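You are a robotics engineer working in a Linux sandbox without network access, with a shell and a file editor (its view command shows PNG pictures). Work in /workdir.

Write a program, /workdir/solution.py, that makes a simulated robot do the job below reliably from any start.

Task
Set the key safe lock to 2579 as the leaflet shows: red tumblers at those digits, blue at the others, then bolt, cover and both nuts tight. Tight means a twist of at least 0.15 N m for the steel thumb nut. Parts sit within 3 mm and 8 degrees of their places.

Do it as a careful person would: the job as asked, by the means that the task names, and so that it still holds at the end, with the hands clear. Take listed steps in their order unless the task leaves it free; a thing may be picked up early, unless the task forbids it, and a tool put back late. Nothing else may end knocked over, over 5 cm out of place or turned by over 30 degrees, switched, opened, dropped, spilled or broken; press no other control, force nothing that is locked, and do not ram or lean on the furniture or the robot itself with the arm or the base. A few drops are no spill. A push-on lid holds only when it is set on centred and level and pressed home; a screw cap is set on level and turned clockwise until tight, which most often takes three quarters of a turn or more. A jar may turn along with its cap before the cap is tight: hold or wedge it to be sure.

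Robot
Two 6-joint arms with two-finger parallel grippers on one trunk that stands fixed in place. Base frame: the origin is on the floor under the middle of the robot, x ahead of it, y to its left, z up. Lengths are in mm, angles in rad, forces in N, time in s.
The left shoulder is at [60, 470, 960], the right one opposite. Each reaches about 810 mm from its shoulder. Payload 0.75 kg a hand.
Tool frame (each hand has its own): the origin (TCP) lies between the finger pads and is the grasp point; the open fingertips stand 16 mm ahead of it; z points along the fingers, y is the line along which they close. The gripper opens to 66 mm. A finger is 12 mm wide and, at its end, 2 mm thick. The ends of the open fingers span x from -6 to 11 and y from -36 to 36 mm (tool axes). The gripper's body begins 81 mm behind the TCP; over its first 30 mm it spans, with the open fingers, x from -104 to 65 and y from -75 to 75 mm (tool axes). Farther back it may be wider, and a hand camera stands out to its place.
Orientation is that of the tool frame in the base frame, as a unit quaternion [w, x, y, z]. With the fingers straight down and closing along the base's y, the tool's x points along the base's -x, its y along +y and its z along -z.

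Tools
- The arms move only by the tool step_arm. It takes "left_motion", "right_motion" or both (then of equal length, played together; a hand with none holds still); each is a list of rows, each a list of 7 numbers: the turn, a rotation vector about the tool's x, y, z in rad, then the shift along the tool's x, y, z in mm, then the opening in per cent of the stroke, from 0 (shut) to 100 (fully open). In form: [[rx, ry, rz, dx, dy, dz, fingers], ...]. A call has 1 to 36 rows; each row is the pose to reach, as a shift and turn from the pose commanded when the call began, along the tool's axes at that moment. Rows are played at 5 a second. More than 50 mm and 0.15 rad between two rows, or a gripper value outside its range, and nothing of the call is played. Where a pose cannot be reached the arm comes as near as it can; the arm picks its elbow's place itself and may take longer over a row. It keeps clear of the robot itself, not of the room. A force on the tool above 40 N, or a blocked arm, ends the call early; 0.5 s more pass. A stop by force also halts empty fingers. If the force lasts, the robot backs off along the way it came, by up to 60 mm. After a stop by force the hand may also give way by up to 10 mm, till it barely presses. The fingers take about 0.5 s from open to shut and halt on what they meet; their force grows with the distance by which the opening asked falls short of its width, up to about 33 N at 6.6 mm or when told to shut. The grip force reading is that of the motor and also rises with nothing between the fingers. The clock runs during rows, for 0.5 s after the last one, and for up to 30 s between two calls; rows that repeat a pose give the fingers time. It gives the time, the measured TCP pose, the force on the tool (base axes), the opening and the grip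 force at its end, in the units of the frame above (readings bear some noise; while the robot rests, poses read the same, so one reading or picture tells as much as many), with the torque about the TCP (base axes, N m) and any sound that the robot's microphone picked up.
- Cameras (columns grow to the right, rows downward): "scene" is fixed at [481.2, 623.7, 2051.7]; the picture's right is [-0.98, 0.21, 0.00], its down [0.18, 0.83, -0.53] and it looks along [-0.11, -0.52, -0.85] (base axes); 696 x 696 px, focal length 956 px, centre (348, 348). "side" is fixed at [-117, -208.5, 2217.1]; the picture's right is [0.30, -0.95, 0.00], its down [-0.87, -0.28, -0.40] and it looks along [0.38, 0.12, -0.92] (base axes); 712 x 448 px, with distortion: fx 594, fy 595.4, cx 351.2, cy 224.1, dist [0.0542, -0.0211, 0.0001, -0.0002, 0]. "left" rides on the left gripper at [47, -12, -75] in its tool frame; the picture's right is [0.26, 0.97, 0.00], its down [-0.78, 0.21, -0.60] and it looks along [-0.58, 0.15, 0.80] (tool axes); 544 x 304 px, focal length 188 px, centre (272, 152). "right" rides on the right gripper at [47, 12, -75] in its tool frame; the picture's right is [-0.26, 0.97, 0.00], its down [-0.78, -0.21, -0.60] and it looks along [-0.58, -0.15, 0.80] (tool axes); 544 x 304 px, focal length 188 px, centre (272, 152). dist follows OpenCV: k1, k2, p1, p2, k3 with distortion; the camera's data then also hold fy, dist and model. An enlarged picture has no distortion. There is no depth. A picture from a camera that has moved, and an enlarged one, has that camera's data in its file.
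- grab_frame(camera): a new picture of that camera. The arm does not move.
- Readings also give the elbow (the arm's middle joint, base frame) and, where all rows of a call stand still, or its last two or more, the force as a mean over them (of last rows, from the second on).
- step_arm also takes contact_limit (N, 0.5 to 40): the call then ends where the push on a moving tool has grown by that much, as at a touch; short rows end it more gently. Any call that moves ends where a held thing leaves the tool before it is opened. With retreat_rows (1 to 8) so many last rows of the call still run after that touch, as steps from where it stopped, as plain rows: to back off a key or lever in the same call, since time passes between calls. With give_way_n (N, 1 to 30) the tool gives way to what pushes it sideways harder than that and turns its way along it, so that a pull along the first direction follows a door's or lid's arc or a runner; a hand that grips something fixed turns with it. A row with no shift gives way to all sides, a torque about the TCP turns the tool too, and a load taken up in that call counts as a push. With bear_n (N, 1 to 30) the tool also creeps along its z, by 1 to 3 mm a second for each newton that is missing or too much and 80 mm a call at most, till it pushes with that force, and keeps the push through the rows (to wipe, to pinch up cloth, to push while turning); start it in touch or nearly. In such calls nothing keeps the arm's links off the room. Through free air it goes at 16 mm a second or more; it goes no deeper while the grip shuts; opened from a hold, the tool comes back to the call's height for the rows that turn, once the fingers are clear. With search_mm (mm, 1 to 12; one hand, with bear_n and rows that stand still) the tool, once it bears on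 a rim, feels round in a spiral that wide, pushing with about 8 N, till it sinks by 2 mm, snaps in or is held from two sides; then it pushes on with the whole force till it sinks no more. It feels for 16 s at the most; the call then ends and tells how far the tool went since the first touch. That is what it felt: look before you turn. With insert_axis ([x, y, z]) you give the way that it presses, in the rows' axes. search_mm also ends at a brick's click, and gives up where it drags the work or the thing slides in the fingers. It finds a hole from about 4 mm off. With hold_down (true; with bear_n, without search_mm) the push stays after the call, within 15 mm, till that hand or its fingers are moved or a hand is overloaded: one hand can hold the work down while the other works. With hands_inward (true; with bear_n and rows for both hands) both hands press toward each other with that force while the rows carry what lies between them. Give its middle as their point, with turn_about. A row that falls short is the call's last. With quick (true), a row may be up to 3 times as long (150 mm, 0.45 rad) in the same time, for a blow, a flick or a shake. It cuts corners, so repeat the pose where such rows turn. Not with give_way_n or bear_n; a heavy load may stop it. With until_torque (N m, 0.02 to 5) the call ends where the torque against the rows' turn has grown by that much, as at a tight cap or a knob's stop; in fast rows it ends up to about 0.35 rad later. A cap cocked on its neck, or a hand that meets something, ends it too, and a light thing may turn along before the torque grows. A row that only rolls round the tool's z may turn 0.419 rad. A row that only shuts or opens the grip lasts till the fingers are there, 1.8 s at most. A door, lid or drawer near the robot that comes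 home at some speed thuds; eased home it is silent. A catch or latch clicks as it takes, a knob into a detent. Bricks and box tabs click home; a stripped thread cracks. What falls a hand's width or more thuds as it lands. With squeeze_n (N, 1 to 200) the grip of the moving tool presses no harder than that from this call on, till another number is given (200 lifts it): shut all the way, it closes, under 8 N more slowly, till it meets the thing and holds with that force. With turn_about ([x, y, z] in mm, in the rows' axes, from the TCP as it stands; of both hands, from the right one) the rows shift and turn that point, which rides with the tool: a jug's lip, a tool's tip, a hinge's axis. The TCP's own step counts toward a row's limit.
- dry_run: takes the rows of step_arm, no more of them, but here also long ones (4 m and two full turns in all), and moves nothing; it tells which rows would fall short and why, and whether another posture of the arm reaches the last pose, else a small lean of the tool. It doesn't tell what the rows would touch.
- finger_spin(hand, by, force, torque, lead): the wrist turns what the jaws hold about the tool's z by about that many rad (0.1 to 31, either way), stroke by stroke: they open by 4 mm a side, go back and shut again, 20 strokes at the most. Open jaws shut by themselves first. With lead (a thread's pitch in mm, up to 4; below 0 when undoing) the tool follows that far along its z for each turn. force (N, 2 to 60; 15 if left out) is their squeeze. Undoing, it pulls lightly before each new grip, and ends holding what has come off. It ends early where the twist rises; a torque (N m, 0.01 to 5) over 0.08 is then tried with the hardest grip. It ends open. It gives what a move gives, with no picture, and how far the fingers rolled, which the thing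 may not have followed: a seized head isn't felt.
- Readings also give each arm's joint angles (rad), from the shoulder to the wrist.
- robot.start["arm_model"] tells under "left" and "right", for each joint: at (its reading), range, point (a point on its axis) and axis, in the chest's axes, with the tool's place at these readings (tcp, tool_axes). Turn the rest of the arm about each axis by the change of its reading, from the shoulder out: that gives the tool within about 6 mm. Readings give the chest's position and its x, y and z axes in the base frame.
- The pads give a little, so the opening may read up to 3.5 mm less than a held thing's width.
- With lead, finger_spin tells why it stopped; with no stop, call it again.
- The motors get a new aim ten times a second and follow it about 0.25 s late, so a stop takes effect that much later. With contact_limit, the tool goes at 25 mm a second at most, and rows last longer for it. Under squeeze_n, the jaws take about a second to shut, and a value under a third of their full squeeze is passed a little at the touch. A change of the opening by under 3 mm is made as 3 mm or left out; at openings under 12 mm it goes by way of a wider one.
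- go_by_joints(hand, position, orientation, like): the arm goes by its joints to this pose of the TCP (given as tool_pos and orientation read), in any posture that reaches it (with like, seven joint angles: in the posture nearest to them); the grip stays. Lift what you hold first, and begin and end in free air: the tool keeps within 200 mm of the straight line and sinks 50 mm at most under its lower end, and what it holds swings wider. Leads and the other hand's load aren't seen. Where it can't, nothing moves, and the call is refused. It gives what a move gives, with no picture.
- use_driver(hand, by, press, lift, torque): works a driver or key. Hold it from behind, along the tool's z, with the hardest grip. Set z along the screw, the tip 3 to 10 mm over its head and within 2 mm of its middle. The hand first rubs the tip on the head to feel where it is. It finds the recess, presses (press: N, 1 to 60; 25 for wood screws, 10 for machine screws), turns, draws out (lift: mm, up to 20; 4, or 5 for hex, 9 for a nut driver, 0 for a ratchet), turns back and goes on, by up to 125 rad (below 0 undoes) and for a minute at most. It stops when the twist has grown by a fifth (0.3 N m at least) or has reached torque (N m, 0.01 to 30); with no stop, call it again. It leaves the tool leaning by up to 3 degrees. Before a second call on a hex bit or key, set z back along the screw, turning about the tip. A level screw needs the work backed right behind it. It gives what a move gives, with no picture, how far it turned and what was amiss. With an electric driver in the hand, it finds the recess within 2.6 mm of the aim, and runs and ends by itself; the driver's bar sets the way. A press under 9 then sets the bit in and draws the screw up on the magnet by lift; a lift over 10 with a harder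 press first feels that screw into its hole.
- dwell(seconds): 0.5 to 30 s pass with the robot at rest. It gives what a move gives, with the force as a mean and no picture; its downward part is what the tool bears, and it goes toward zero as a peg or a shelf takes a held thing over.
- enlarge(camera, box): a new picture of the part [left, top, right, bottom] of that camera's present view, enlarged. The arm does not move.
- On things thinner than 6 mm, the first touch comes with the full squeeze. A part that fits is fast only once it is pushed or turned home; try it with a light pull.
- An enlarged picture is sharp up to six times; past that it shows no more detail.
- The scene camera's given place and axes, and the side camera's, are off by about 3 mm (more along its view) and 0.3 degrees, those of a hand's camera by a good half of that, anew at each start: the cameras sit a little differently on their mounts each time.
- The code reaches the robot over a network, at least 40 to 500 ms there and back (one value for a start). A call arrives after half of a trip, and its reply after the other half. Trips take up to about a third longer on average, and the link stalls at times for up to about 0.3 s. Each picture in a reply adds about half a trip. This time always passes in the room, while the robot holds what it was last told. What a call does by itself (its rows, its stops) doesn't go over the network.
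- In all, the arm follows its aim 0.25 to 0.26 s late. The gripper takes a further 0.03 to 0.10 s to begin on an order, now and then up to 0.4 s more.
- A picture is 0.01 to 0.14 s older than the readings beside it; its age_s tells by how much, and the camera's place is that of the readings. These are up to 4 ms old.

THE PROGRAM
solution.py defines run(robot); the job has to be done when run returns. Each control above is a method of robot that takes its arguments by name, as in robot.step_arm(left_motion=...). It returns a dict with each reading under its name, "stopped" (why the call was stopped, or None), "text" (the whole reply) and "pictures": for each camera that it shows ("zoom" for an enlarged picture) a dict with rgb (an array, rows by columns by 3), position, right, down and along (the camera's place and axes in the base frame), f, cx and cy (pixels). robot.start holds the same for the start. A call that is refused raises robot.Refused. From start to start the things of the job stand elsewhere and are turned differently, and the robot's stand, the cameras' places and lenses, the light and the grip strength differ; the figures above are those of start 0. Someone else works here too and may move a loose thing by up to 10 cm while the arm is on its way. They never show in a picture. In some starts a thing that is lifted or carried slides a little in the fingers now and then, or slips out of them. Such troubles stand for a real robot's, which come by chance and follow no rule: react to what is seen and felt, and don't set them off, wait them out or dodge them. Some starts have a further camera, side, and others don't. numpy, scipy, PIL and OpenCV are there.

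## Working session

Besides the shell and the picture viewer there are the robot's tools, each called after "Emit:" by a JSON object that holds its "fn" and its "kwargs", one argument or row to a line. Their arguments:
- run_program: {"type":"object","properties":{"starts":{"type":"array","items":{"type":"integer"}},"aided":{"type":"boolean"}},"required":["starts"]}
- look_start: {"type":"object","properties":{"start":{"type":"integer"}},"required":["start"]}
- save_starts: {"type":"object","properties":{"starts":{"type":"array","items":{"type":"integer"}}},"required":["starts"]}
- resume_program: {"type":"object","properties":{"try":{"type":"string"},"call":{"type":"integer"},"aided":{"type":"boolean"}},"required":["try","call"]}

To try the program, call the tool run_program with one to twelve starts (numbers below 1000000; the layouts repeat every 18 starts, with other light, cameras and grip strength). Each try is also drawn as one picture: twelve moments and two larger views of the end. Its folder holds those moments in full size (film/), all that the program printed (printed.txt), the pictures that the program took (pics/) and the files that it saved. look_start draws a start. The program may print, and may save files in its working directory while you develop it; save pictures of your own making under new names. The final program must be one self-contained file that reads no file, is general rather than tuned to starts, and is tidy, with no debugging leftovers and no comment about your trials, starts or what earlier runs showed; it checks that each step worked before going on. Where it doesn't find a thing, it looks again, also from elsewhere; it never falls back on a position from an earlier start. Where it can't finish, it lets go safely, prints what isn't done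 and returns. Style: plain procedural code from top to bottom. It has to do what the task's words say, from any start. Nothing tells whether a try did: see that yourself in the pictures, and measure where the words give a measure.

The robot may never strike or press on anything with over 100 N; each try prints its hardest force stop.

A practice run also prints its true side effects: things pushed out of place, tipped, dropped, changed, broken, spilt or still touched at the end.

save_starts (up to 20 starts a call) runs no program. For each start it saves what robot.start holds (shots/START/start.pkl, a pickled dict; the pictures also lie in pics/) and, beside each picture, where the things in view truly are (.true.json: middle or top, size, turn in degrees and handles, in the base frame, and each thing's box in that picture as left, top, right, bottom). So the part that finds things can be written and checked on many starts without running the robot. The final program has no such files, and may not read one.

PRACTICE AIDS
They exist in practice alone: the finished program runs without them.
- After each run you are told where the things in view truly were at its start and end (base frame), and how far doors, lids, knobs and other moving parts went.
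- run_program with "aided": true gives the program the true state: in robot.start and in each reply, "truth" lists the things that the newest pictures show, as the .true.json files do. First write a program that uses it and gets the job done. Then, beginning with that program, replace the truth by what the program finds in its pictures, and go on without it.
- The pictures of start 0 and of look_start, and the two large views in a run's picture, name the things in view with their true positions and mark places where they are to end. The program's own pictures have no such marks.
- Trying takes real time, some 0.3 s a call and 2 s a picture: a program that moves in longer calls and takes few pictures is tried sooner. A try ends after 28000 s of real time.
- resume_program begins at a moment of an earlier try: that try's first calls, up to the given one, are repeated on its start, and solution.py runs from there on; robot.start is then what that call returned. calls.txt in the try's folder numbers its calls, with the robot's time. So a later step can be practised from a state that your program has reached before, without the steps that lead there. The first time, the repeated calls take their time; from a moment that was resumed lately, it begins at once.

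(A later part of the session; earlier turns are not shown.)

```bash
cd /workdir; ls runs; ls runs/022_start40 | head -50; grep -n "stroke\|twists\|friction\|CHECK\|truth\|nut \|!!\|door search\|regrip" runs/022_start40/trace.txt | sed -n 1,200p | cut -c1-220
```

```text
002_start8
003_start3
004_start0
005_start1
006_start1
008_start22
008_start26
009_start3
010_start3
011_start10
011_start12
011_start13
011_start15
011_start17
011_start4
011_start5
011_start6
011_start8
012_start11
013_start11
014_start11
015_start11
016_start11
017_start11
018_start11
019_start11
019_start13
020_start24
020_start28
020_start29
020_start30
020_start31
020_start33
020_start40
020_start41
021_start31
022_start40
calls.txt
film
film.png
log.pkl
pics
printed.txt
solution.py
state.pkl
state_1028.pkl
state_1055.pkl
state_1080.pkl
state_1148.pkl
state_1425.pkl
state_1496.pkl
state_801.pkl
state_832.pkl
state_858.pkl
state_971.pkl
trace.txt
1:[801 0s] CHECKPOINT left nut
2:[801 0s] plan nut right 22 6.35 False [ -26.81 -130.7   -19.76] [-95.45  57.46 -20.5 ]
3:[805 1683s] look nut 0.66 110.54 [0.59] [12.5   6.88  3.12] [-1.  0. -0.]
4:[805 1683s] plan nut right 22 13.32 False [ -14.31 -123.83  -16.63] [ -46.85 -146.4   -17.  ]
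5:[808 1717s] look nut 0.7 116.76 [0.7] [ 0.43  0.15 -0.6 ] [-1.  0. -0.]
25:[832 1757s] CHECKPOINT left nut
26:[832 1757s] plan nut right 22 6.5 False [ -57.57 -261.64  -22.37] [-95.45  57.46 -20.5 ]
27:[836 1772s] look nut 0.8 94.4 [0.91] [0.93 0.34 1.42] [0. 0. 1.]
45:[858 1813s] CHECKPOINT left nut
46:[858 1813s] plan nut left 22 3.98 True [-95.35  58.2  -20.35] [-0.56 75.   25.5 ]
47:[864 1835s] look nut 0.92 103.65 [0.91] [ 0.09 -1.14  0.85] [-0.01  0.01  1.  ]
73:[892 1893s] stroke 0.9 0.9 True 0.02 -3.9 960.14
74:[894 1893s]     truth [(' nut', 423.0, 29.0, 964.0, -64.0), ('door', 423.0, -46.0, 934.0, -90.0)]
75:[897 1902s] friction -0.02
76:[898 1902s] nut 0.87 102.55 [ 0.01 -0.72  0.89] 966.0
77:[898 1902s] regrip [-0.11  0.13] -1.9 0.08
78:[902 1915s] stroke 0.88 1.78 True 0.09 -0.5 961.68
79:[904 1915s]     truth [(' nut', 423.0, 29.0, 963.0, -32.0), ('door', 423.0, -46.0, 934.0, -90.0)]
80:[907 1923s] friction -0.04
81:[908 1923s] nut 0.84 98.31 [0.39 0.05 0.04] 965.16
82:[908 1923s] regrip [-0.52  0.37] -1.76 0.08
83:[912 1937s] stroke 0.88 2.66 True 0.04 -0.5 961.35
84:[914 1937s]     truth [(' nut', 423.0, 29.0, 962.0, 4.0), ('door', 423.0, -46.0, 934.0, -90.0)]
85:[917 1945s] friction -0.02
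86:[918 1945s] nut 0.87 102.46 [-0.23  0.19  0.14] 964.42
87:[918 1945s] regrip [0.13 0.1 ] -1.22 0.08
88:[922 1958s] stroke 0.88 3.54 True 0.06 -0.7 960.85
89:[924 1958s]     truth [(' nut', 423.0, 29.0, 961.0, 40.0), ('door', 423.0, -46.0, 934.0, -90.0)]
90:[927 1966s] friction -0.05
91:[928 1966s] nut 0.84 99.98 [ 0.2  -0.3   0.86] 964.4
92:[928 1966s] regrip [-0.03  0.47] -4.42 0.07
93:[932 1980s] stroke 0.88 4.43 True 0.05 -0.6 957.07
94:[934 1980s]     truth [(' nut', 423.0, 29.0, 960.0, 76.0), ('door', 423.0, -46.0, 934.0, -90.0)]
95:[937 1988s] friction -0.08
96:[938 1988s] nut 0.81 95.35 [-0.61  0.08 -0.83] 962.68
97:[938 1988s] regrip [0.36 0.2 ] -3.62 0.07
98:[942 2003s] stroke 0.88 5.31 True 0.04 -0.7 956.58
99:[944 2003s]     truth [(' nut', 423.0, 29.0, 960.0, 112.0), ('door', 423.0, -46.0, 934.0, -90.0)]
100:[947 2012s] friction 0.01
101:[948 2012s] nut 0.83 98.31 [ 0.39 -0.02 -0.12] 961.68
102:[948 2012s] regrip [-0.63 -0.19] -3.22 0.07
103:[954 2040s] !! step_arm stopped in row 6 (left hand): the held thing left the tool; the commanded pose is now the measured one []
104:[954 2040s] stroke 0.76 6.07 False -0.04 0.0 957.46
105:[956 2040s]     truth [(' nut', 415.0, 29.0, 959.0, -98.0), ('door', 419.0, -46.0, 934.0, -87.0)]
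106:[963 2049s] twists [0.   0.01 0.02 0.01 0.01 0.03 0.02]
107:[965 2049s]     truth [(' nut', 415.0, 29.0, 959.0, -98.0), ('door', 419.0, -46.0, 934.0, -87.0)]
108:[968 2057s] friction -0.01
109:[969 2057s] nut 0.33 32.26 [-2.14 -4.12 -0.12] 960.8
110:[971 2061s] CHECKPOINT left nut
111:[975 2072s] nut 0.66 78.96 [-2.75 -0.58 -0.19] 960.73
112:[976 2072s] nut 0.66 78.95 [-0.56  2.75 -0.27] 960.46
113:[976 2072s] regrip [ 4.01 -1.66] 24.23 0.13
122:[986 2087s] nut 0.77 92.74 [-1.12 -0.89 -0.44] 960.03
123:[986 2087s] regrip [0.55 0.62] 4.35 0.14
136:[999 2100s] nut 0.64 77.51 [-4.18  3.02 -1.29] 958.73
137:[999 2100s] regrip [ 4.8  -2.54] 1.99 0.14
145:[1008 2115s] nut 0.66 79.08 [-2.54 -1.93 -0.65] 958.08
146:[1008 2115s] regrip [2.61 1.46] 0.93 0.14
154:[1017 2131s] nut 0.72 86.1 [-0.49 -0.79  0.54] 958.62
155:[1017 2131s] regrip [0.65 0.37] 2.77 0.15
160:[1022 2136s] nut 0.65 77.89 [-0.59  0.51 -1.04] 957.58
161:[1022 2136s] regrip [0.69 0.5 ] 2.13 0.14
164:[1025 2138s] nut 0.64 77.41 [ 0.34 -0.73 -0.24] 957.34
165:[1025 2138s] regrip [1.2 0.6] 0.95 0.15
166:[1028 2145s] CHECKPOINT left nut
167:[1032 2155s] nut 0.33 36.79 [-1.   -8.34  0.4 ] 957.74
168:[1055 2213s] door search 0.57 0.96 [ 26.9  -22.95   0.  ]
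169:[1055 2213s] CHECKPOINT left nut
170:[1055 2213s] plan nut right 22 16.52 False [ -60.51 -123.23  -16.91] [-109.12  128.34  -20.5 ]
171:[1059 2246s] look nut 0.85 103.51 [0.61] [-3.37 -0.32 -0.6 ] [-1.  0.  0.]
187:[1080 2286s] CHECKPOINT left nut
188:[1080 2286s] plan nut left 22 11.21 True [-107.86  128.59  -20.34] [ 7.64 74.61 25.5 ]
189:[1086 2307s] look nut 0.87 82.0 [0.9] [-0.04 -1.45  1.41] [-0.01  0.01  1.  ]
226:[1138 2412s] found nut 0.57 [-109.07  125.4   -19.89] [ 0. -0.  1.]
227:[1138 2412s] found nut 0.42 [ 7.72 74.06 26.33] [-0.  0.  1.]
228:[1148 2438s] door search 0.55 0.93 [-0.21 -0.3  -0.01]
229:[1148 2438s] CHECKPOINT left nut
230:[1154 2462s] nut 0.71 66.42 [0.84 0.36 2.83] 962.16
231:[1155 2462s] nut 0.7 65.48 [0.26 0.12 1.57] 963.73
232:[1155 2462s] regrip [-1.49  0.72] 35.91 0.32
238:[1162 2474s] nut 0.86 83.58 [ 0.01 -0.01 -0.85] 962.88
239:[1162 2474s] regrip [-0.22  0.04] 3.14 0.32
252:[1175 2486s] nut 0.84 83.51 [ 0.09 -0.05 -0.06] 962.82
253:[1175 2486s] regrip [-0.32 -0.17] 1.87 0.32
254:[1177 2489s] stroke 0.01 0.01 True 0.16 0.4 965.38
255:[1179 2489s]     truth [(' nut', 446.0, 6.0, 959.0, -106.0), ('door', 437.0, -69.0, 934.0, -96.0)]
256:[1182 2494s] friction -0.02
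257:[1183 2494s] nut 0.82 92.94 [-0.19  0.5  -0.67] 962.14
258:[1183 2494s] regrip [ 0.3  -0.98] 1.73 0.32
259:[1185 2499s] !! step_arm stopped in row 4 (left hand): the held thing left the tool; the commanded pose is now the measured one []
260:[1185 2499s] stroke 0.08 0.09 False -0.01 0.0 970.37
261:[1187 2499s]     truth [(' nut', 438.0, 10.0, 959.0, -104.0), ('door', 433.0, -65.0, 934.0, -94.0)]
262:[1190 2503s] friction -0.0
263:[1191 2503s] nut 0.83 95.26 [-7.16  3.87 -0.44] 961.62
264:[1191 2503s] regrip [ 8.84 -4.21] 4.46 0.33
275:[1203 2524s] nut 0.78 88.15 [-0.14  0.27  0.6 ] 962.23
276:[1203 2524s] regrip [ 1.08 -0.19] 1.3 0.33
277:[1205 2529s] !! step_arm stopped in row 4 (left hand): the held thing left the tool; the commanded pose is now the measured one []
278:[1205 2529s] stroke 0.07 0.16 False 0.03 0.0 967.99
279:[1207 2529s]     truth [(' nut', 430.0, 15.0, 959.0, -101.0), ('door', 429.0, -60.0, 934.0, -91.0)]
280:[1210 2533s] friction -0.05
281:[1211 2533s] nut 0.73 84.15 [-7.39  5.02 -0.12] 962.04
282:[1211 2533s] regrip [10.52 -5.81] 4.76 0.35
292:[1222 2555s] nut 0.81 90.62 [-0.89  0.01  0.35] 962.39
293:[1222 2555s] regrip [0.73 0.51] 0.66 0.35
294:[1224 2560s] stroke 0.08 0.24 True 0.03 2.1 966.74
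295:[1226 2560s]     truth [(' nut', 428.0, 17.0, 959.0, -101.0), ('door', 428.0, -58.0, 934.0, -90.0)]
296:[1229 2564s] friction 0.01
297:[1230 2564s] nut 0.78 86.47 [-2.09  1.8   0.23] 962.54
298:[1230 2564s] regrip [ 3.04 -1.75] 2.13 0.35
305:[1238 2578s] nut 0.79 88.22 [-0.19  0.06 -0.56] 961.98
306:[1238 2578s] regrip [0.6  0.12] 0.11 0.35
307:[1240 2584s] stroke 0.08 0.32 True 0.03 2.1 966.5
308:[1242 2584s]     truth [(' nut', 426.0, 19.0, 959.0, -100.0), ('door', 426.0, -56.0, 934.0, -90.0)]
309:[1245 2589s] friction -0.01
310:[1246 2589s] nut 0.77 85.83 [-3.06  2.24 -0.07] 961.84
311:[1246 2589s] regrip [ 3.8  -1.75] 2.1 0.35
320:[1256 2605s] nut 0.75 83.43 [-0.2   0.07  0.02] 961.86
321:[1256 2605s] regrip [0.06 0.57] -2.82 0.35
329:[1265 2618s] nut 0.81 90.55 [ 0.12 -0.05  0.05] 961.91
330:[1265 2618s] regrip [0.3  0.29] 1.36 0.35
331:[1267 2624s] stroke 0.07 0.39 True 0.37 0.3 965.46
332:[1269 2624s]     truth [(' nut', 425.0, 20.0, 959.0, -100.0), ('door', 426.0, -55.0, 934.0, -89.0)]
333:[1276 2633s] twists [0.25 0.27 0.33 0.32 0.3  0.23 0.29]
334:[1278 2633s]     truth [(' nut', 425.0, 20.0, 959.0, -101.0), ('door', 426.0, -55.0, 934.0, -89.0)]
335:[1281 2638s] friction 0.04
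336:[1282 2638s] nut 0.79 87.59 [-0.86  1.17  0.21] 962.06
337:[1282 2638s] regrip [ 0.55 -0.78] 1.07 0.35
338:[1284 2642s] stroke 0.08 0.46 True 0.03 2.2 967.31
339:[1286 2642s]     truth [(' nut', 422.0, 21.0, 959.0, -100.0), ('door', 424.0, -54.0, 934.0, -89.0)]
340:[1289 2647s] friction -0.02
341:[1290 2647s] nut 0.72 80.47 [-1.87  1.03  0.36] 962.34
342:[1290 2647s] regrip [ 2.54 -2.04] 2.56 0.35
350:[1299 2660s] nut 0.74 82.79 [-0.3   0.27 -0.05] 962.29
351:[1299 2660s] regrip [-0.06  0.04] -0.4 0.34
352:[1301 2664s] stroke 0.07 0.54 True 0.29 0.7 964.31
353:[1303 2664s]     truth [(' nut', 422.0, 22.0, 959.0, -100.0), ('door', 424.0, -53.0, 934.0, -88.0)]
354:[1306 2668s] friction 0.03
355:[1307 2668s] nut 0.73 81.6 [-0.19 -0.03 -0.16] 962.05
356:[1307 2668s] regrip [ 0.47 -0.7 ] 0.85 0.35
357:[1309 2672s] stroke 0.08 0.62 True -0.05 2.3 966.8
358:[1311 2672s]     truth [(' nut', 419.0, 23.0, 959.0, -100.0), ('door', 422.0, -52.0, 934.0, -88.0)]
359:[1314 2678s] friction 0.02
360:[1315 2678s] nut 0.78 87.03 [-2.33  1.81  0.53] 962.5
361:[1315 2678s] regrip [ 3.67 -2.42] 3.01 0.35
369:[1324 2693s] nut 0.74 82.23 [-0.17  0.   -0.13] 962.37
370:[1324 2693s] regrip [ 0.77 -0.58] -1.91 0.36
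371:[1326 2697s] stroke 0.08 0.69 True 0.27 0.99 963.12
372:[1328 2697s]     truth [(' nut', 419.0, 24.0, 959.0, -100.0), ('door', 422.0, -51.0, 934.0, -88.0)]
373:[1331 2702s] friction -0.04
374:[1332 2702s] nut 0.76 84.72 [-0.02  0.16  0.06] 962.35
375:[1332 2702s] regrip [ 1.42 -1.4 ] -0.64 0.36
382:[1340 2714s] nut 0.78 86.47 [ 0.08 -0.01 -0.03] 962.33
383:[1340 2714s] regrip [ 0.35 -0.43] 0.12 0.36
384:[1342 2718s] stroke 0.08 0.77 True 0.23 1.19 965.7
385:[1344 2718s]     truth [(' nut', 418.0, 24.0, 959.0, -100.0), (' nut', 418.0, 24.0, 959.0, -99.0), ('door', 422.0, -51.0, 934.0, -87.0)]
386:[1347 2723s] friction -0.0
387:[1348 2723s] nut 0.69 75.68 [-0.98  0.01  0.18] 962.43
388:[1348 2723s] regrip [ 1.07 -1.39] 2.3 0.36
396:[1357 2738s] nut 0.72 80.56 [-0.16  0.53 -0.49] 961.94
397:[1357 2738s] regrip [ 1.32 -0.16] -0.01 0.37
398:[1359 2744s] !! step_arm stopped in row 7 (left hand): the held thing left the tool; the commanded pose is now the measured one []
399:[1359 2744s] stroke 0.05 0.82 False -0.02 0.0 968.49
400:[1361 2744s]     truth [(' nut', 412.0, 28.0, 959.0, -98.0), ('door', 418.0, -47.0, 934.0, -85.0)]
401:[1368 2753s] twists [ 0.02  0.03  0.03  0.05 -0.04  0.04  0.01]
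402:[1370 2753s]     truth [(' nut', 412.0, 28.0, 959.0, -98.0), ('door', 418.0, -47.0, 934.0, -85.0)]
403:[1373 2757s] friction 0.03
404:[1374 2757s] nut 0.81 91.18 [-6.16  3.4  -0.07] 961.81
405:[1374 2757s] regrip [11.58 -5.14] 4.69 0.39
414:[1384 2772s] nut 0.76 83.6 [-0.12  0.17  0.14] 961.95
415:[1384 2772s] regrip [-1.28  0.  ] -3.03 0.38
424:[1394 2790s] nut 0.81 88.96 [-0.08  0.12  0.22] 962.17
425:[1394 2790s] regrip [-0.57  0.58] 0.78 0.38
426:[1396 2793s] stroke 0.08 0.9 True 0.29 0.99 966.32
427:[1398 2793s]     truth [(' nut', 412.0, 28.0, 959.0, -98.0), ('door', 418.0, -47.0, 934.0, -85.0)]
428:[1401 2798s] friction -0.01
429:[1402 2798s] nut 0.8 87.67 [ 0.5  -0.01  0.46] 962.56
430:[1402 2798s] regrip [-0.22 -0.06] 2.13 0.38
442:[1414 2809s] nut 0.83 90.72 [-0.13  0.18 -0.03] 962.53
443:[1414 2809s] regrip [-0.92  0.3 ] 1.68 0.38
444:[1416 2813s] stroke 0.07 0.97 True 0.35 -0.21 965.89
445:[1418 2813s]     truth [(' nut', 412.0, 28.0, 959.0, -98.0), ('door', 418.0, -47.0, 934.0, -85.0)]
446:[1421 2817s] friction 0.03
447:[1422 2817s] nut 0.82 90.16 [ 0.06 -0.17 -0.34] 962.12
448:[1422 2817s] regrip [-1.15  0.14] 1.93 0.38
449:[1425 2823s] CHECKPOINT left nut
450:[1428 2829s] nut 0.77 85.27 [ 0.44 -4.36  0.67] 962.79
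451:[1429 2829s] nut 0.8 89.59 [-0.17  0.   -0.21] 962.57
452:[1429 2829s] regrip [-1.64  4.11] 36.56 0.16
460:[1438 2845s] nut 0.9 103.66 [-0.02 -0.21 -1.24] 961.33
461:[1438 2845s] regrip [-0.89  0.43] -1.57 0.15
462:[1440 2848s] stroke 0.0 0.0 True 0.29 0.0 958.74
463:[1442 2848s]     truth [(' nut', 412.0, 24.0, 959.0, -98.0), ('door', 418.0, -50.0, 934.0, -85.0)]
464:[1449 2857s] twists [0.35 0.34 0.35 0.37 0.35 0.34 0.35]
465:[1451 2857s]     truth [(' nut', 412.0, 25.0, 959.0, -100.0), ('door', 418.0, -50.0, 934.0, -85.0)]
466:[1454 2865s] friction -0.03
467:[1455 2865s] nut 0.8 92.01 [-1.02 -0.21 -0.58] 960.75
468:[1455 2865s] regrip [0.31 0.43] -1.99 0.15
469:[1457 2868s] !! step_arm stopped in row 3 (left hand): the torque grew by the amount asked; the commanded pose is now the measured one []
470:[1457 2868s] stroke 0.0 0.01 False -0.13 0.0 957.73
```

```bash
cd /workdir; cat t46.py; cat t30.py; cat ed.py; cat tools_log.py
```

```text
from dev import *
import sys
d=sys.argv[1]; a,b=int(sys.argv[2]),int(sys.argv[3]); h=sys.argv[4]
A=load(d,None)
for e in A:
    if e['what']=='call' and a<=e['n']<=b and e['name']=='step_arm':
        r=e['reply']; rows=np.array(e['args'][h+'_motion'])
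        print(e['n'],'%.1f'%r['time'],len(rows),rows[-1],{k:v for k,v in e['args'].items() if 'motion' not in k},r[h+'_tool_pos'],r[h+'_joint angles'][-1],'F',r[h+'_wrist_force'],'T',r[h+'_wrist_torque'],r[h+'_opening'],r[h+'_grasp_force'],(r['stopped'] or '')[:40])
from dev import *
import sys
d=sys.argv[1]; a,b=int(sys.argv[2]),int(sys.argv[3]); h=sys.argv[4] if len(sys.argv)>4 else 'right'
np.set_printoptions(precision=3)
A=load(d,None)
calls=[e for e in A if e['what']=='call']
for e,nx in zip(calls,calls[1:]):
    if a<=e['n']<=b and e['name']=='step_arm':
        r=e['reply']; J=np.array(r[h+'_joint angles']); aim=nx['aims'][h]
        w,x,y,z=r[h+'_orientation']; T=pose(r[h+'_tool_pos'],Rotation.from_quat([x,y,z,w]).as_matrix()); j=joints_as_read(h,T)
        print(e['n'],'aim',aim[1:5],'j',j[1:5],'read',J[1:],'d',(tool_as_read(h,aim)[:3,3]-T[:3,3]).round(1),[k for k in r if 'reach' in k])
def sub(p,a,b,n=1):
    p='src/'+[f for f in __import__('os').listdir('src') if f.startswith(p)][0]
    s=open(p).read(); assert s.count(a)==n,(p,a,s.count(a))
    open(p,'w').write(s.replace(a,b))
import pickle,cv2,numpy as np,sys,glob
from tools_view import *
def load(d,what='view'):
    L=pickle.load(open(f'runs/{d}/log.pkl','rb'))
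    L=[e for e in L if what is None or e.get('what','view')==what]
    for e in L:
        if 'pic' in e and e['pic']['rgb'].ndim<3: e['pic']['rgb']=cv2.imdecode(e['pic']['rgb'],1)
    return L
def state(d): return pickle.load(open(f'runs/{d}/state.pkl','rb'))
```

```bash
cd /workdir; python t46.py 022_start40 938 970 left | cut -c1-330; echo; python t46.py 022_start40 1426 1500 left | cut -c1-330; sed -n 470,560p runs/022_start40/trace.txt | cut -c1-200
```

```text
939 1990.0 2 [-0.  0.  0.  0. -0.  0.  0.] {} [423.4, 32.0, 973.1] 2.766 F [16.5, -20.4, 9.7] T [0.32, 0.44, -0.06] 21.2 25.1 
940 1996.9 20 [-0.01  0.    2.64 -0.2  -0.11  4.23  0.  ] {'until_torque': 0.15} [422.6, 33.7, 972.7] 0.131 F [12.8, -15.4, 12.4] T [0.36, 0.36, 0.03] 21.2 25.5 
941 2001.7 20 [0.01 0.   2.64 0.13 0.19 4.23 0.  ] {'until_torque': 0.15} [423.7, 32.5, 972.3] -2.51 F [2.3, -2.6, 3.8] T [0.45, 0.21, 0.0] 21.2 24.8 
942 2003.0 2 [ 0.   -0.    0.26 -0.   -0.02  0.42  0.  ] {'until_torque': 0.15} [423.6, 32.2, 972.4] -2.777 F [-15.9, 19.0, -1.5] T [-0.22, -0.08, 0.04] 21.2 24.7 
945 2004.7 1 [-0.01  0.01  0.    0.07  0.39 -8.4   0.  ] {} [423.7, 32.2, 972.2] -2.784 F [13.2, -15.2, 11.0] T [0.36, 0.28, -0.05] 21.2 25.0 
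946 2006.5 2 [-0.    0.    0.    0.    0.    0.   53.03] {} [423.6, 32.5, 975.7] -2.784 F [8.3, -9.1, 5.7] T [0.22, 0.28, -0.01] 35.1 0.0 
947 2011.5 20 [-0.    0.    0.73  0.    0.    0.   53.03] {} [422.9, 31.7, 972.5] 2.759 F [-3.3, 3.6, -2.1] T [-0.12, -0.19, 0.02] 35.1 0.1 
949 2013.5 2 [ 0. -0.  0.  0. -0.  0.  0.] {} [423.2, 32.0, 972.7] 2.766 F [-0.9, 0.3, -0.1] T [-0.1, 0.0, 0.02] 21.2 25.3 
950 2021.5 20 [-0.   -0.    1.13 -0.08 -0.05  1.8   0.  ] {'until_torque': 0.15} [421.7, 32.0, 972.6] 1.641 F [-4.0, 3.5, 0.2] T [0.07, 0.06, 0.06] 21.5 25.4 
951 2026.3 20 [-0.    0.    1.13 -0.08  0.06  1.8   0.  ] {'until_torque': 0.15} [421.8, 33.2, 972.2] 0.508 F [-8.7, 9.9, 0.9] T [-0.09, -0.3, 0.09] 21.2 25.2 
952 2031.2 20 [0.   0.   1.13 0.02 0.09 1.8  0.  ] {'until_torque': 0.15} [423.1, 33.7, 972.2] -0.616 F [-1.4, 2.1, 2.4] T [0.21, 0.33, 0.17] 20.9 24.8 
953 2037.6 20 [0.   0.   1.13 0.09 0.02 1.8  0.  ] {'until_torque': 0.15} [430.5, 37.3, 971.7] -1.756 F [-9.6, 14.9, 0.6] T [-0.03, -0.29, 0.13] 18.0 24.2 
954 2039.5 18 [ 0.   -0.    1.02  0.05 -0.07  1.62  0.  ] {'until_torque': 0.15} [431.1, 38.0, 973.4] -2.007 F [-13.4, 15.6, -7.3] T [-0.35, -0.22, -0.03] 0.0 18.5 stopped in row 6 (left hand): the held t
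957 2041.5 2 [ 0.   -0.    0.02 -0.    0.    0.    0.  ] {} [431.4, 37.8, 975.0] -2.018 F [-9.3, 10.7, -4.6] T [-0.29, -0.26, 0.01] 0.0 18.4 
958 2042.8 2 [ 0.   -0.    0.02  0.   -0.    0.    0.  ] {} [431.4, 37.7, 975.1] -2.042 F [-10.7, 12.2, -5.9] T [-0.27, -0.25, 0.02] 0.0 18.9 
959 2044.0 2 [ 0.   -0.    0.02  0.    0.    0.    0.  ] {} [431.3, 37.7, 975.1] -2.07 F [1.0, -2.8, 2.8] T [0.12, 0.08, 0.02] 0.0 18.9 
960 2045.2 2 [ 0.   -0.    0.02 -0.   -0.    0.    0.  ] {} [431.3, 37.6, 975.1] -2.093 F [-9.4, 12.2, -4.9] T [-0.27, -0.24, 0.02] 0.0 18.6 
961 2046.3 2 [0.   0.   0.03 0.   0.   0.   0.  ] {} [431.7, 37.9, 975.5] -2.117 F [-15.5, 17.2, -7.0] T [-0.29, -0.3, 0.02] 0.0 18.7 
962 2047.5 2 [ 0.   -0.    0.02 -0.    0.    0.    0.  ] {} [431.5, 38.1, 975.7] -2.143 F [1.5, -1.2, 1.7] T [0.12, 0.05, 0.03] 0.0 18.2 
963 2048.7 2 [ 0.   -0.    0.02  0.    0.    0.    0.  ] {} [431.4, 38.1, 975.6] -2.166 F [2.3, -0.3, 2.2] T [0.11, 0.07, 0.02] 0.0 18.6 
966 2050.7 1 [ -0.02   0.01   0.    -0.08   0.32 -11.31   0.  ] {} [431.1, 38.0, 974.1] -2.173 F [19.8, -22.5, 7.4] T [0.29, 0.22, 0.01] 0.0 18.8 
967 2052.8 2 [-0.    0.    0.   -0.    0.    0.   53.03] {} [431.6, 38.4, 976.5] -2.173 F [-15.9, 18.1, -7.4] T [-0.31, -0.21, 0.01] 35.1 0.1 
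968 2057.3 18 [ 0.    0.    1.33 -0.    0.    0.   53.03] {} [429.9, 37.8, 983.4] 2.77 F [-13.0, 15.1, -8.6] T [-0.33, -0.18, -0.01] 35.1 0.0 
970 2059.0 2 [-0.    0.    0.    0.    0.    0.   53.03] {} [430.2, 37.7, 984.5] 2.775 F [-11.4, 12.9, -6.6] T [-0.34, -0.18, -0.04] 35.1 0.1 

1426 2827.7 10 [ 0.11 -0.32  0.34 -6.43 -2.08 24.05 53.03] {} [409.7, 33.9, 1012.6] -2.705 F [-16.2, 19.1, -8.8] T [-0.26, -0.33, 0.03] 35.1 0.1 
1427 2828.9 2 [-0.   -0.   -0.   -0.    0.    0.   53.03] {} [409.9, 33.9, 1012.7] -2.707 F [-14.3, 18.1, -8.9] T [-0.24, -0.26, 0.08] 35.1 0.1 
1430 2832.3 8 [ -0.03   0.07  -0.     0.65  -0.99 -45.13  53.03] {} [408.4, 36.4, 1037.0] -2.707 F [5.5, -4.8, -2.8] T [-0.02, 0.02, 0.0] 35.1 0.1 
1431 2836.3 16 [ 0.02 -0.04 -0.   -4.88  1.94 61.82 53.03] {} [411.7, 29.9, 996.7] -2.698 F [-11.1, 14.6, -4.6] T [-0.15, -0.12, -0.04] 35.1 0.2 
1432 2839.0 10 [-0.   -0.    0.   -0.02  0.24 -0.   53.03] {} [411.7, 29.4, 992.9] -2.702 F [7.1, -9.7, 6.8] T [0.26, 0.31, 0.05] 35.1 0.0 
1433 2840.5 3 [ 0.01 -0.01  0.   -0.91 -0.21  7.96 53.03] {} [411.3, 28.9, 990.2] -2.7 F [-5.5, 8.0, -1.5] T [-0.16, -0.21, -0.02] 35.1 0.1 
1434 2841.9 3 [ 0.01 -0.01  0.   -0.9  -0.2   7.85 53.03] {} [411.3, 29.4, 981.8] -2.7 F [-8.8, 10.8, -2.3] T [0.05, -0.07, 0.02] 35.1 0.1 
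1435 2842.9 1 [ 0.   -0.    0.   -0.31 -0.07  2.78 53.03] {} [411.6, 29.3, 981.0] -2.7 F [1.1, -0.6, 3.5] T [0.26, 0.3, 0.02] 35.1 0.0 
1436 2843.9 1 [ 0.   -0.    0.   -0.25 -0.05  2.31 53.03] {} [411.8, 29.2, 974.8] -2.7 F [-15.5, 19.6, -6.4] T [-0.29, -0.23, -0.01] 35.1 0.1 
1437 2844.9 1 [ -0.01   0.02  -0.     1.34   0.25 -13.92  53.03] {} [411.7, 28.7, 973.4] -2.7 F [-1.7, 2.1, -4.6] T [-0.23, -0.28, 0.02] 35.1 0.1 
1439 2846.7 2 [ 0. -0.  0.  0.  0.  0.  0.] {} [411.7, 28.7, 973.7] -2.702 F [7.4, -9.8, 0.0] T [0.22, -0.07, 0.03] 21.2 25.4 
1440 2847.7 1 [ 0.01 -0.02  0.05 -1.17 -0.27 10.06  0.  ] {'until_torque': 0.15} [412.0, 28.6, 973.7] -2.73 F [3.7, -8.4, 4.2] T [0.24, -0.02, 0.32] 21.2 25.1 
1443 2849.7 2 [0.   0.   0.02 0.   0.   0.   0.  ] {} [412.0, 28.6, 973.8] -2.751 F [-15.3, 17.0, -4.3] T [-0.28, -0.25, 0.35] 21.2 24.8 
1444 2850.8 2 [-0.    0.    0.03 -0.    0.    0.    0.  ] {} [412.2, 28.4, 973.8] -2.782 F [3.4, -5.6, 3.4] T [0.49, 0.11, 0.38] 21.5 24.6 
1445 2852.0 2 [ 0.   -0.    0.02 -0.   -0.    0.    0.  ] {} [412.6, 28.3, 974.1] -2.8 F [-8.1, 10.0, -1.1] T [-0.34, -0.24, 0.34] 21.5 24.8 
1446 2853.2 2 [0.   0.   0.02 0.   0.   0.   0.  ] {} [412.7, 28.3, 974.1] -2.826 F [-8.3, 9.4, -1.1] T [-0.11, -0.13, 0.37] 21.5 25.0 
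1447 2854.3 2 [-0.   -0.    0.03  0.    0.    0.    0.  ] {} [412.7, 28.2, 974.2] -2.848 F [-7.4, 9.6, -1.7] T [-0.02, -0.07, 0.36] 21.5 25.6 
1448 2855.5 2 [ 0.    0.    0.02 -0.   -0.    0.    0.  ] {} [412.8, 28.1, 974.3] -2.882 F [-8.4, 9.5, -2.0] T [-0.05, -0.03, 0.34] 21.5 24.6 
1449 2856.7 2 [-0.   -0.    0.02  0.    0.    0.    0.  ] {} [413.0, 28.0, 974.3] -2.906 F [-2.2, 1.7, -0.2] T [0.28, 0.17, 0.37] 21.8 24.3 
1452 2858.4 1 [-0.    0.02 -0.    0.98 -0.03 -9.61  0.  ] {} [412.9, 28.1, 974.3] -2.911 F [12.7, -18.4, 3.5] T [0.3, 0.3, 0.23] 21.8 24.7 
1453 2860.1 2 [ 0.   -0.   -0.   -0.    0.    0.   53.03] {} [412.7, 27.9, 975.2] -2.911 F [-11.5, 15.8, -6.3] T [-0.38, -0.15, 0.0] 34.8 0.1 
1454 2865.0 20 [ 0.   -0.    0.58 -0.    0.    0.   53.03] {} [411.9, 28.5, 972.4] 2.765 F [5.0, -6.6, -0.8] T [-0.15, -0.19, -0.03] 34.8 0.1 
1456 2866.9 2 [ 0. -0. -0. -0.  0.  0.  0.] {} [411.6, 28.5, 972.6] 2.772 F [16.8, -20.4, 6.2] T [0.36, 0.41, -0.06] 22.3 24.7 
1457 2868.3 20 [-0.   -0.    1.13 -0.2   0.14  2.18  0.  ] {'until_torque': 0.15} [411.6, 28.4, 972.8] 2.747 F [6.8, -8.7, 5.2] T [0.42, 0.41, -0.13] 22.3 24.7 stopped in row 3 (left hand): the torque
1460 2870.4 2 [ 0.    0.    0.03  0.   -0.    0.    0.  ] {} [411.6, 28.4, 972.8] 2.749 F [-12.5, 16.7, -3.8] T [-0.38, -0.09, 0.25] 22.3 24.9 
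1461 2871.6 2 [-0.    0.    0.02  0.   -0.    0.    0.  ] {} [411.7, 28.4, 972.8] 2.733 F [6.9, -8.0, 4.8] T [0.12, 0.62, 0.27] 22.3 25.3 
1462 2872.8 2 [ 0.    0.    0.02 -0.    0.    0.    0.  ] {} [411.7, 28.2, 972.8] 2.709 F [7.2, -8.3, 5.1] T [0.2, 0.47, 0.24] 22.6 25.2 
1463 2873.9 2 [-0.    0.    0.02  0.    0.    0.    0.  ] {} [411.7, 28.2, 972.8] 2.679 F [6.4, -8.7, 4.6] T [-0.13, 0.12, 0.27] 22.6 25.4 
1464 2875.2 2 [0.   0.   0.02 0.   0.   0.   0.  ] {} [411.6, 28.2, 972.8] 2.655 F [5.2, -5.8, 3.2] T [-0.25, 0.22, 0.23] 22.6 25.0 
1465 2876.3 2 [-0.    0.    0.02 -0.    0.    0.    0.  ] {} [411.7, 28.3, 972.8] 2.63 F [6.6, -7.0, 5.1] T [0.16, 0.62, 0.24] 22.6 25.5 
1466 2877.5 2 [0.   0.   0.02 0.   0.   0.   0.  ] {} [411.6, 28.3, 972.8] 2.604 F [5.6, -7.3, 3.7] T [-0.31, 0.27, 0.14] 22.6 24.4 
1469 2879.3 1 [ 0.01  0.01 -0.    0.71 -0.65 -8.98  0.  ] {} [411.0, 29.0, 973.1] 2.594 F [-9.9, 12.4, -4.5] T [-0.37, -0.07, 0.17] 22.6 25.1 
1470 2880.9 2 [-0.   -0.   -0.   -0.    0.    0.   53.03] {} [410.8, 29.0, 973.7] 2.594 F [-11.9, 14.6, -6.9] T [-0.32, -0.15, -0.01] 34.5 0.1 
1471 2881.9 1 [-0.   -0.   -0.2  -0.    0.    0.   53.03] {} [412.0, 28.7, 972.7] 2.777 F [1.3, 0.4, -3.7] T [-0.22, -0.1, -0.02] 34.5 0.0 
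1472 2883.0 2 [ 0.    0.   -0.    0.    0.    0.   53.03] {} [412.0, 28.7, 973.1] 2.78 F [1.3, -1.7, -3.3] T [-0.28, -0.13, -0.05] 34.5 0.0 
1473 2885.4 8 [  0.03   0.07  -0.     2.76  -1.98 -44.89  53.03] {} [410.7, 31.5, 1011.9] 2.786 F [9.9, -10.9, 0.3] T [0.17, 0.07, 0.02] 34.5 0.1 
1474 2886.8 2 [-0.   -0.   -0.    0.    0.    0.   75.76] {} [410.6, 31.5, 1014.2] 2.786 F [14.3, -17.8, 4.9] T [0.25, 0.1, 0.05] 49.6 0.1 
1476 2892.4 20 [  -0.26   -0.05    1.86 -440.41   11.96 -170.29   75.76] {} [245.2, 469.4, 1098.6] 0.005 F [8.9, -1.0, 5.1] T [0.07, -0.41, 0.05] 49.6 0.0 
1477 2893.6 2 [ 0.    0.    0.    0.    0.    0.   75.76] {} [244.8, 469.5, 1098.4] 0.003 F [8.2, -1.0, 3.5] T [0.08, -0.35, 0.05] 49.6 0.0 
[1457 2868s] stroke 0.0 0.01 False -0.13 0.0 957.73
[1459 2868s]     truth [(' nut', 412.0, 25.0, 959.0, -100.0), ('door', 418.0, -50.0, 934.0, -85.0)]
[1466 2878s] twists [0.28 0.32 0.26 0.29 0.27 0.28 0.19]
[1468 2878s]     truth [(' nut', 412.0, 25.0, 959.0, -100.0), ('door', 418.0, -50.0, 934.0, -85.0)]
[1471 2882s] friction -0.01
[1475 2887s] door 0.37 68.85 [ 1.42 -2.31 -0.9  -0.36  0.01  5.3 ]
[1486 2914s] door search 0.58 0.94 [11.45  1.    0.  ]
[1496 2940s] home left nut 0.88 314.36 [-0.1   0.06 -0.39 -2.65 -0.49 -0.01] [0.97]
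[1496 2940s] CHECKPOINT right nutTraceback (most recent call last):
  File "/workdir/t46.py", line 7, in <module>
    r=e['reply']; rows=np.array(e['args'][h+'_motion'])
                                ~~~~~~~~~^^^^^^^^^^^^^
KeyError: 'left_motion'
```

```bash
cd /workdir; for r in 020_start24 020_start28 020_start29 020_start30 020_start33 021_start31; do echo == $r; grep -n "stroke\|twists\|friction\|CHECKPOINT.*nut\|!!" runs/$r/trace.txt | awk -F: '{$1="";print}' | cut -c1-150 | tail -32; done
```

```text
== 020_start24
 [862 1757s] friction 0.0
 [865 1761s] !! step_arm stopped in row 4 (right hand)  the torque grew by the amount asked; the commanded pose is now the measured one []
 [865 1761s] stroke 0.02 5.92 False -0.16 [0. 0. 0. 0. 0. 0.] 957.62
 [874 1770s] twists [0.18 0.31 0.33 0.4  0.41 0.43 0.43]
 [878 1774s] friction 0.01
 [881 1778s] !! step_arm stopped in row 5 (right hand)  the torque grew by the amount asked; the commanded pose is now the measured one []
 [881 1778s] stroke 0.03 5.95 False -0.14 [0. 0. 0. 0. 0. 0.] 957.2
 [890 1788s] twists [0.28 0.33 0.38 0.44 0.47 0.46 0.36]
 [894 1791s] friction -0.02
 [899 1796s] CHECKPOINT right nut
 [939 1874s] stroke 0.45 0.45 True 0.1 [ 7.51 16.84  5.44 -9.34 -1.4  32.37] 962.23
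 [944 1882s] friction -0.03
 [958 1910s] stroke 0.87 1.33 True 0.05 [ 5.2   9.77  1.79 -9.15  2.3  25.83] 960.14
 [962 1918s] friction 0.02
 [967 1931s] stroke 0.88 2.21 True 0.05 [ 4.82  5.04  5.44 -9.4   1.28 32.7 ] 959.22
 [971 1938s] friction 0.04
 [976 1952s] stroke 0.88 3.09 True 0.01 [ 3.22  4.52  2.48 -5.79  2.38 23.25] 958.14
 [980 1960s] friction -0.0
 [985 1973s] stroke 0.88 3.97 True 0.04 [ 4.06  2.1   3.48 -6.4  -0.13 21.45] 957.43
 [989 1980s] friction 0.0
 [994 1993s] stroke 0.88 4.85 True 0.06 [ 4.53  0.8   3.61 -6.6  -1.06 29.16] 956.92
 [998 2000s] friction 0.03
 [1005 2026s] stroke 0.88 5.73 True 0.1 [ 5.59 -1.48  5.42 -8.95 -2.26 26.22] 956.49
 [1009 2034s] friction -0.01
 [1013 2043s] !! step_arm stopped in row 7 (right hand)  the torque grew by the amount asked; the commanded pose is now the measured one []
 [1013 2043s] stroke 0.23 5.96 False -0.12 [0. 0. 0. 0. 0. 0.] 957.0
 [1022 2052s] twists [0.28 0.32 0.36 0.37 0.36 0.36 0.32]
 [1026 2056s] friction -0.03
 [1029 2061s] !! step_arm stopped in row 4 (right hand)  the torque grew by the amount asked; the commanded pose is now the measured one []
 [1029 2061s] stroke 0.03 5.99 False -0.19 [0. 0. 0. 0. 0. 0.] 956.36
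 [1038 2070s] twists [0.23 0.31 0.34 0.37 0.38 0.4  0.4 ]
 [1042 2074s] friction -0.03
== 020_start28
 [887 1645s] stroke 0.48 0.54 True 0.1 [  5.28   7.81   2.02  -4.32 -12.84  28.29] 961.37
 [891 1650s] friction 0.03
 [895 1658s] stroke 0.48 1.02 True 0.05 [ 5.44  5.92  3.86 -4.44 -8.31 26.56] 961.13
 [899 1664s] friction 0.01
 [903 1673s] stroke 0.48 1.5 True 0.07 [ 6.3   4.62  2.78 -8.05 -8.74 30.28] 960.35
 [907 1678s] friction -0.03
 [911 1686s] stroke 0.48 1.99 True 0.08 [ 4.09  3.8   1.55 -2.61 -4.71 24.84] 959.65
 [915 1691s] friction -0.01
 [919 1699s] stroke 0.48 2.47 True 0.08 [ 5.91  2.75  2.2  -7.2  -4.47 29.76] 959.44
 [923 1704s] friction -0.02
 [927 1713s] stroke 0.48 2.96 True 0.07 [ 5.    3.46 -0.1  -5.34 -3.73 30.4 ] 959.05
 [931 1718s] friction -0.02
 [935 1726s] stroke 0.48 3.44 True 0.1 [ 6.76  2.93 -0.44 -7.22 -2.   28.7 ] 958.74
 [939 1731s] friction -0.07
 [943 1739s] stroke 0.48 3.92 True 0.1 [ 4.45  2.91 -0.7  -2.62 -1.57 25.27] 958.65
 [947 1744s] friction 0.02
 [951 1753s] stroke 0.48 4.41 True 0.07 [ 6.42  1.34  1.7  -5.34 -3.41 29.85] 958.76
 [955 1758s] friction 0.01
 [959 1766s] stroke 0.48 4.89 True 0.1 [ 6.48  1.35  1.32 -6.24 -4.81 26.19] 958.67
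 [963 1771s] friction 0.0
 [967 1779s] stroke 0.48 5.37 True 0.09 [ 5.59  1.07  2.42 -4.47 -2.02 26.84] 958.85
 [971 1784s] friction 0.02
 [976 1799s] stroke 0.48 5.86 True 0.08 [ 6.25  1.29  2.08 -6.2  -5.58 31.84] 958.87
 [980 1804s] friction 0.0
 [983 1810s] !! step_arm stopped in row 13 (right hand)  the torque grew by the amount asked; the commanded pose is now the measured one []
 [983 1810s] stroke 0.1 5.96 False -0.25 [0. 0. 0. 0. 0. 0.] 958.17
 [992 1818s] twists [0.09 0.34 0.38 0.37 0.36 0.32 0.28]
 [996 1822s] friction -0.02
 [999 1825s] !! step_arm stopped in row 3 (right hand)  the torque grew by the amount asked; the commanded pose is now the measured one []
 [999 1825s] stroke 0.0 5.96 False -0.17 [0. 0. 0. 0. 0. 0.] 958.29
 [1008 1834s] twists [0.23 0.41 0.36 0.37 0.35 0.37 0.33]
 [1012 1837s] friction -0.02
== 020_start29
 [694 1176s] friction -0.03
 [698 1187s] !! step_arm stopped in row 18 (right hand)  the torque grew by the amount asked; the commanded pose is now the measured one []
 [698 1187s] stroke 0.33 5.93 False -0.07 [0. 0. 0. 0. 0. 0.] 957.15
 [707 1195s] twists [0.21 0.32 0.33 0.37 0.42 0.38 0.43]
 [711 1198s] friction 0.01
 [726 1219s] !! step_arm stopped in row 4 (right hand)  the torque grew by the amount asked; the commanded pose is now the measured one []
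 [726 1219s] stroke 0.03 5.96 False -0.02 [0. 0. 0. 0. 0. 0.] 955.4
 [735 1227s] twists [0.2  0.27 0.3  0.35 0.37 0.34 0.41]
 [739 1229s] friction -0.06
 [744 1234s] CHECKPOINT right nut
 [768 1276s] stroke 0.47 0.47 True -0.0 [ 2.99 11.19 -0.69 -5.66  6.4  13.47] 963.82
 [772 1282s] friction 0.0
 [777 1294s] stroke 0.88 1.35 True 0.06 [ 3.01  8.81 -2.41 -4.38  4.41 17.6 ] 962.38
 [781 1300s] friction 0.02
 [794 1324s] stroke 0.88 2.23 True 0.05 [ 2.24 11.73 -2.45 -5.73 -1.01 18.41] 962.13
 [798 1331s] friction -0.05
 [803 1344s] stroke 0.88 3.11 True 0.04 [ 1.74  8.12 -0.68 -5.76  0.75 15.1 ] 961.23
 [807 1350s] friction -0.05
 [812 1363s] stroke 0.88 3.99 True 0.05 [ 2.95  7.45 -3.23 -5.98  2.04 16.24] 960.23
 [816 1370s] friction -0.02
 [821 1382s] stroke 0.88 4.88 True 0.07 [ 0.77  4.01 -0.75 -4.22  0.75 18.12] 959.6
 [825 1388s] friction -0.02
 [830 1401s] stroke 0.88 5.76 True 0.02 [ 1.41  4.5  -2.35 -5.98  4.03 14.6 ] 959.33
 [834 1407s] friction -0.01
 [838 1418s] !! step_arm stopped in row 14 (right hand)  the torque grew by the amount asked; the commanded pose is now the measured one []
 [838 1418s] stroke 0.29 6.05 False -0.11 [0. 0. 0. 0. 0. 0.] 959.14
 [847 1425s] twists [0.29 0.36 0.39 0.43 0.41 0.37 0.38]
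 [851 1429s] friction -0.01
 [854 1432s] !! step_arm stopped in row 3 (right hand)  the torque grew by the amount asked; the commanded pose is now the measured one []
 [854 1432s] stroke 0.0 6.05 False -0.1 [0. 0. 0. 0. 0. 0.] 959.19
 [863 1440s] twists [0.22 0.44 0.48 0.51 0.46 0.44 0.42]
 [867 1442s] friction 0.02
== 020_start30
 [779 1409s] friction -0.01
 [783 1421s] !! step_arm stopped in row 16 (right hand)  the torque grew by the amount asked; the commanded pose is now the measured one []
 [783 1421s] stroke 0.31 5.91 False -0.09 [0. 0. 0. 0. 0. 0.] 957.89
 [792 1428s] twists [0.11 0.33 0.32 0.37 0.34 0.34 0.3 ]
 [796 1431s] friction -0.03
 [807 1445s] !! step_arm stopped in row 4 (right hand)  the torque grew by the amount asked; the commanded pose is now the measured one []
 [807 1445s] stroke 0.01 5.93 False -0.22 [0. 0. 0. 0. 0. 0.] 956.8
 [816 1452s] twists [0.09 0.3  0.31 0.38 0.42 0.38 0.4 ]
 [820 1454s] friction -0.01
 [825 1459s] CHECKPOINT right nut
 [870 1531s] stroke 0.47 0.47 True 0.01 [ 6.12 12.63  4.56 -3.08  1.35 26.85] 962.0
 [875 1539s] friction -0.01
 [890 1567s] stroke 0.88 1.35 True 0.07 [ 4.49  7.43  3.51 -7.2  -0.14 34.15] 962.57
 [894 1574s] friction -0.03
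 [899 1585s] stroke 0.88 2.23 True 0.08 [ 4.34  3.23  4.08 -7.06  5.51 31.29] 961.08
 [903 1591s] friction -0.01
 [908 1603s] stroke 0.88 3.11 True 0.05 [ 3.29  2.53  2.87 -3.52  3.07 26.75] 960.46
 [912 1609s] friction -0.02
 [917 1621s] stroke 0.88 4.0 True 0.06 [ 4.75  1.71  2.19 -7.68  2.96 31.84] 959.94
 [921 1627s] friction -0.07
 [926 1638s] stroke 0.88 4.88 True 0.03 [ 3.86 -0.11  2.88 -5.94  1.89 28.82] 959.43
 [930 1644s] friction 0.02
 [935 1656s] stroke 0.88 5.76 True 0.03 [ 5.12 -0.43  1.16 -8.02  2.1  35.02] 958.82
 [939 1662s] friction -0.0
 [943 1670s] !! step_arm stopped in row 7 (right hand)  the torque grew by the amount asked; the commanded pose is now the measured one []
 [943 1670s] stroke 0.23 5.99 False -0.08 [0. 0. 0. 0. 0. 0.] 959.32
 [952 1677s] twists [0.18 0.35 0.41 0.4  0.3  0.39 0.33]
 [956 1681s] friction 0.01
 [959 1684s] !! step_arm stopped in row 4 (right hand)  the torque grew by the amount asked; the commanded pose is now the measured one []
 [959 1684s] stroke 0.03 6.02 False -0.14 [0. 0. 0. 0. 0. 0.] 958.93
 [968 1691s] twists [0.27 0.32 0.32 0.35 0.44 0.37 0.42]
 [972 1694s] friction -0.04
== 020_start33
 [812 1632s] !! step_arm stopped in row 3 (right hand)  the torque grew by the amount asked; the commanded pose is now the measured one []
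 [812 1632s] stroke 0.0 5.94 False -0.07 [0. 0. 0. 0. 0. 0.] 958.13
 [821 1642s] twists [0.25 0.28 0.32 0.33 0.33 0.3  0.07]
 [825 1645s] friction -0.01
 [837 1664s] !! step_arm stopped in row 3 (right hand)  the torque grew by the amount asked; the commanded pose is now the measured one []
 [837 1664s] stroke 0.01 5.94 False -0.06 [0. 0. 0. 0. 0. 0.] 958.11
 [846 1673s] twists [0.19 0.34 0.29 0.37 0.35 0.36 0.33]
 [850 1677s] friction -0.05
 [855 1682s] CHECKPOINT right nut
 [884 1750s] CHECKPOINT right nut
 [928 1834s] stroke 0.45 0.45 True 0.04 [ 2.03 10.42  3.41 -7.91  5.85 22.54] 962.57
 [933 1842s] friction -0.02
 [949 1878s] stroke 0.88 1.33 True 0.06 [ 0.8   7.19  0.68 -6.42 -0.9  15.72] 962.96
 [953 1885s] friction -0.04
 [958 1898s] stroke 0.88 2.22 True 0.06 [ 0.53  6.36 -2.65 -6.49  3.21 12.69] 961.66
 [962 1906s] friction -0.01
 [967 1919s] stroke 0.88 3.1 True 0.06 [ 1.86  3.84 -1.38 -8.34  0.55 17.02] 961.06
 [971 1926s] friction -0.03
 [976 1939s] stroke 0.88 3.98 True 0.04 [ 0.13  1.7  -1.77 -4.3   1.07 16.23] 960.12
 [980 1947s] friction 0.04
 [985 1960s] stroke 0.88 4.86 True -0.02 [ 1.07  1.8  -2.52 -6.31  1.7  15.7 ] 959.93
 [989 1967s] friction -0.01
 [994 1980s] stroke 0.88 5.74 True 0.04 [ 0.43  2.26 -2.81 -6.35  1.5  15.07] 960.03
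 [998 1987s] friction -0.03
 [1006 1999s] !! step_arm stopped in row 18 (right hand)  the torque grew by the amount asked; the commanded pose is now the measured one []
 [1006 1999s] stroke 0.15 5.9 False -0.09 [0. 0. 0. 0. 0. 0.] 958.09
 [1015 2009s] twists [0.09 0.31 0.29 0.37 0.36 0.33 0.32]
 [1019 2013s] friction 0.01
 [1022 2019s] !! step_arm stopped in row 9 (right hand)  the torque grew by the amount asked; the commanded pose is now the measured one []
 [1022 2019s] stroke 0.06 5.96 False -0.16 [0. 0. 0. 0. 0. 0.] 958.16
 [1031 2028s] twists [0.08 0.32 0.38 0.39 0.36 0.35 0.33]
 [1035 2033s] friction -0.04
== 021_start31
 [1602 2178s] friction 0.04
 [1605 2181s] !! step_arm stopped in row 3 (right hand)  the torque grew by the amount asked; the commanded pose is now the measured one []
 [1605 2181s] stroke 0.01 5.93 False -0.08 0.0 964.06
 [1614 2188s] twists [0.22 0.33 0.37 0.38 0.3  0.33 0.29]
 [1619 2192s] friction -0.01
 [1639 2232s] CHECKPOINT right nut
 [1678 2292s] stroke 0.0 0.0 True -0.0 0.2 961.85
 [1683 2297s] friction -0.05
 [1688 2309s] stroke 0.88 0.88 True 0.03 1.4 964.98
 [1693 2316s] friction -0.06
 [1715 2353s] stroke 0.88 1.77 True 0.03 -1.2 964.57
 [1720 2360s] friction 0.01
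 [1736 2380s] stroke 0.88 2.65 True 0.08 -0.3 963.57
 [1741 2388s] friction -0.02
 [1757 2416s] stroke 0.88 3.53 True 0.07 -0.5 963.27
 [1762 2423s] friction -0.02
 [1776 2447s] stroke 0.88 4.41 True 0.03 -0.4 960.9
 [1781 2454s] friction 0.0
 [1786 2466s] stroke 0.88 5.29 True 0.08 -0.4 961.4
 [1791 2473s] friction -0.02
 [1802 2500s] stroke 0.88 6.17 True 0.04 -0.8 960.98
 [1807 2507s] friction -0.02
 [1832 2545s] stroke 0.88 7.06 True 0.02 -0.6 960.38
 [1837 2552s] friction -0.03
 [1864 2585s] !! step_arm stopped in row 16 (right hand)  the torque grew by the amount asked; the commanded pose is now the measured one []
 [1864 2585s] stroke 0.49 7.55 False -0.14 0.0 959.3
 [1873 2593s] twists [0.25 0.32 0.29 0.33 0.35 0.39 0.36]
 [1878 2598s] friction 0.01
 [1881 2601s] !! step_arm stopped in row 3 (right hand)  the torque grew by the amount asked; the commanded pose is now the measured one []
 [1881 2601s] stroke 0.01 7.55 False -0.16 0.0 958.9
 [1890 2608s] twists [0.24 0.35 0.38 0.46 0.46 0.42 0.38]
 [1895 2611s] friction -0.03
```

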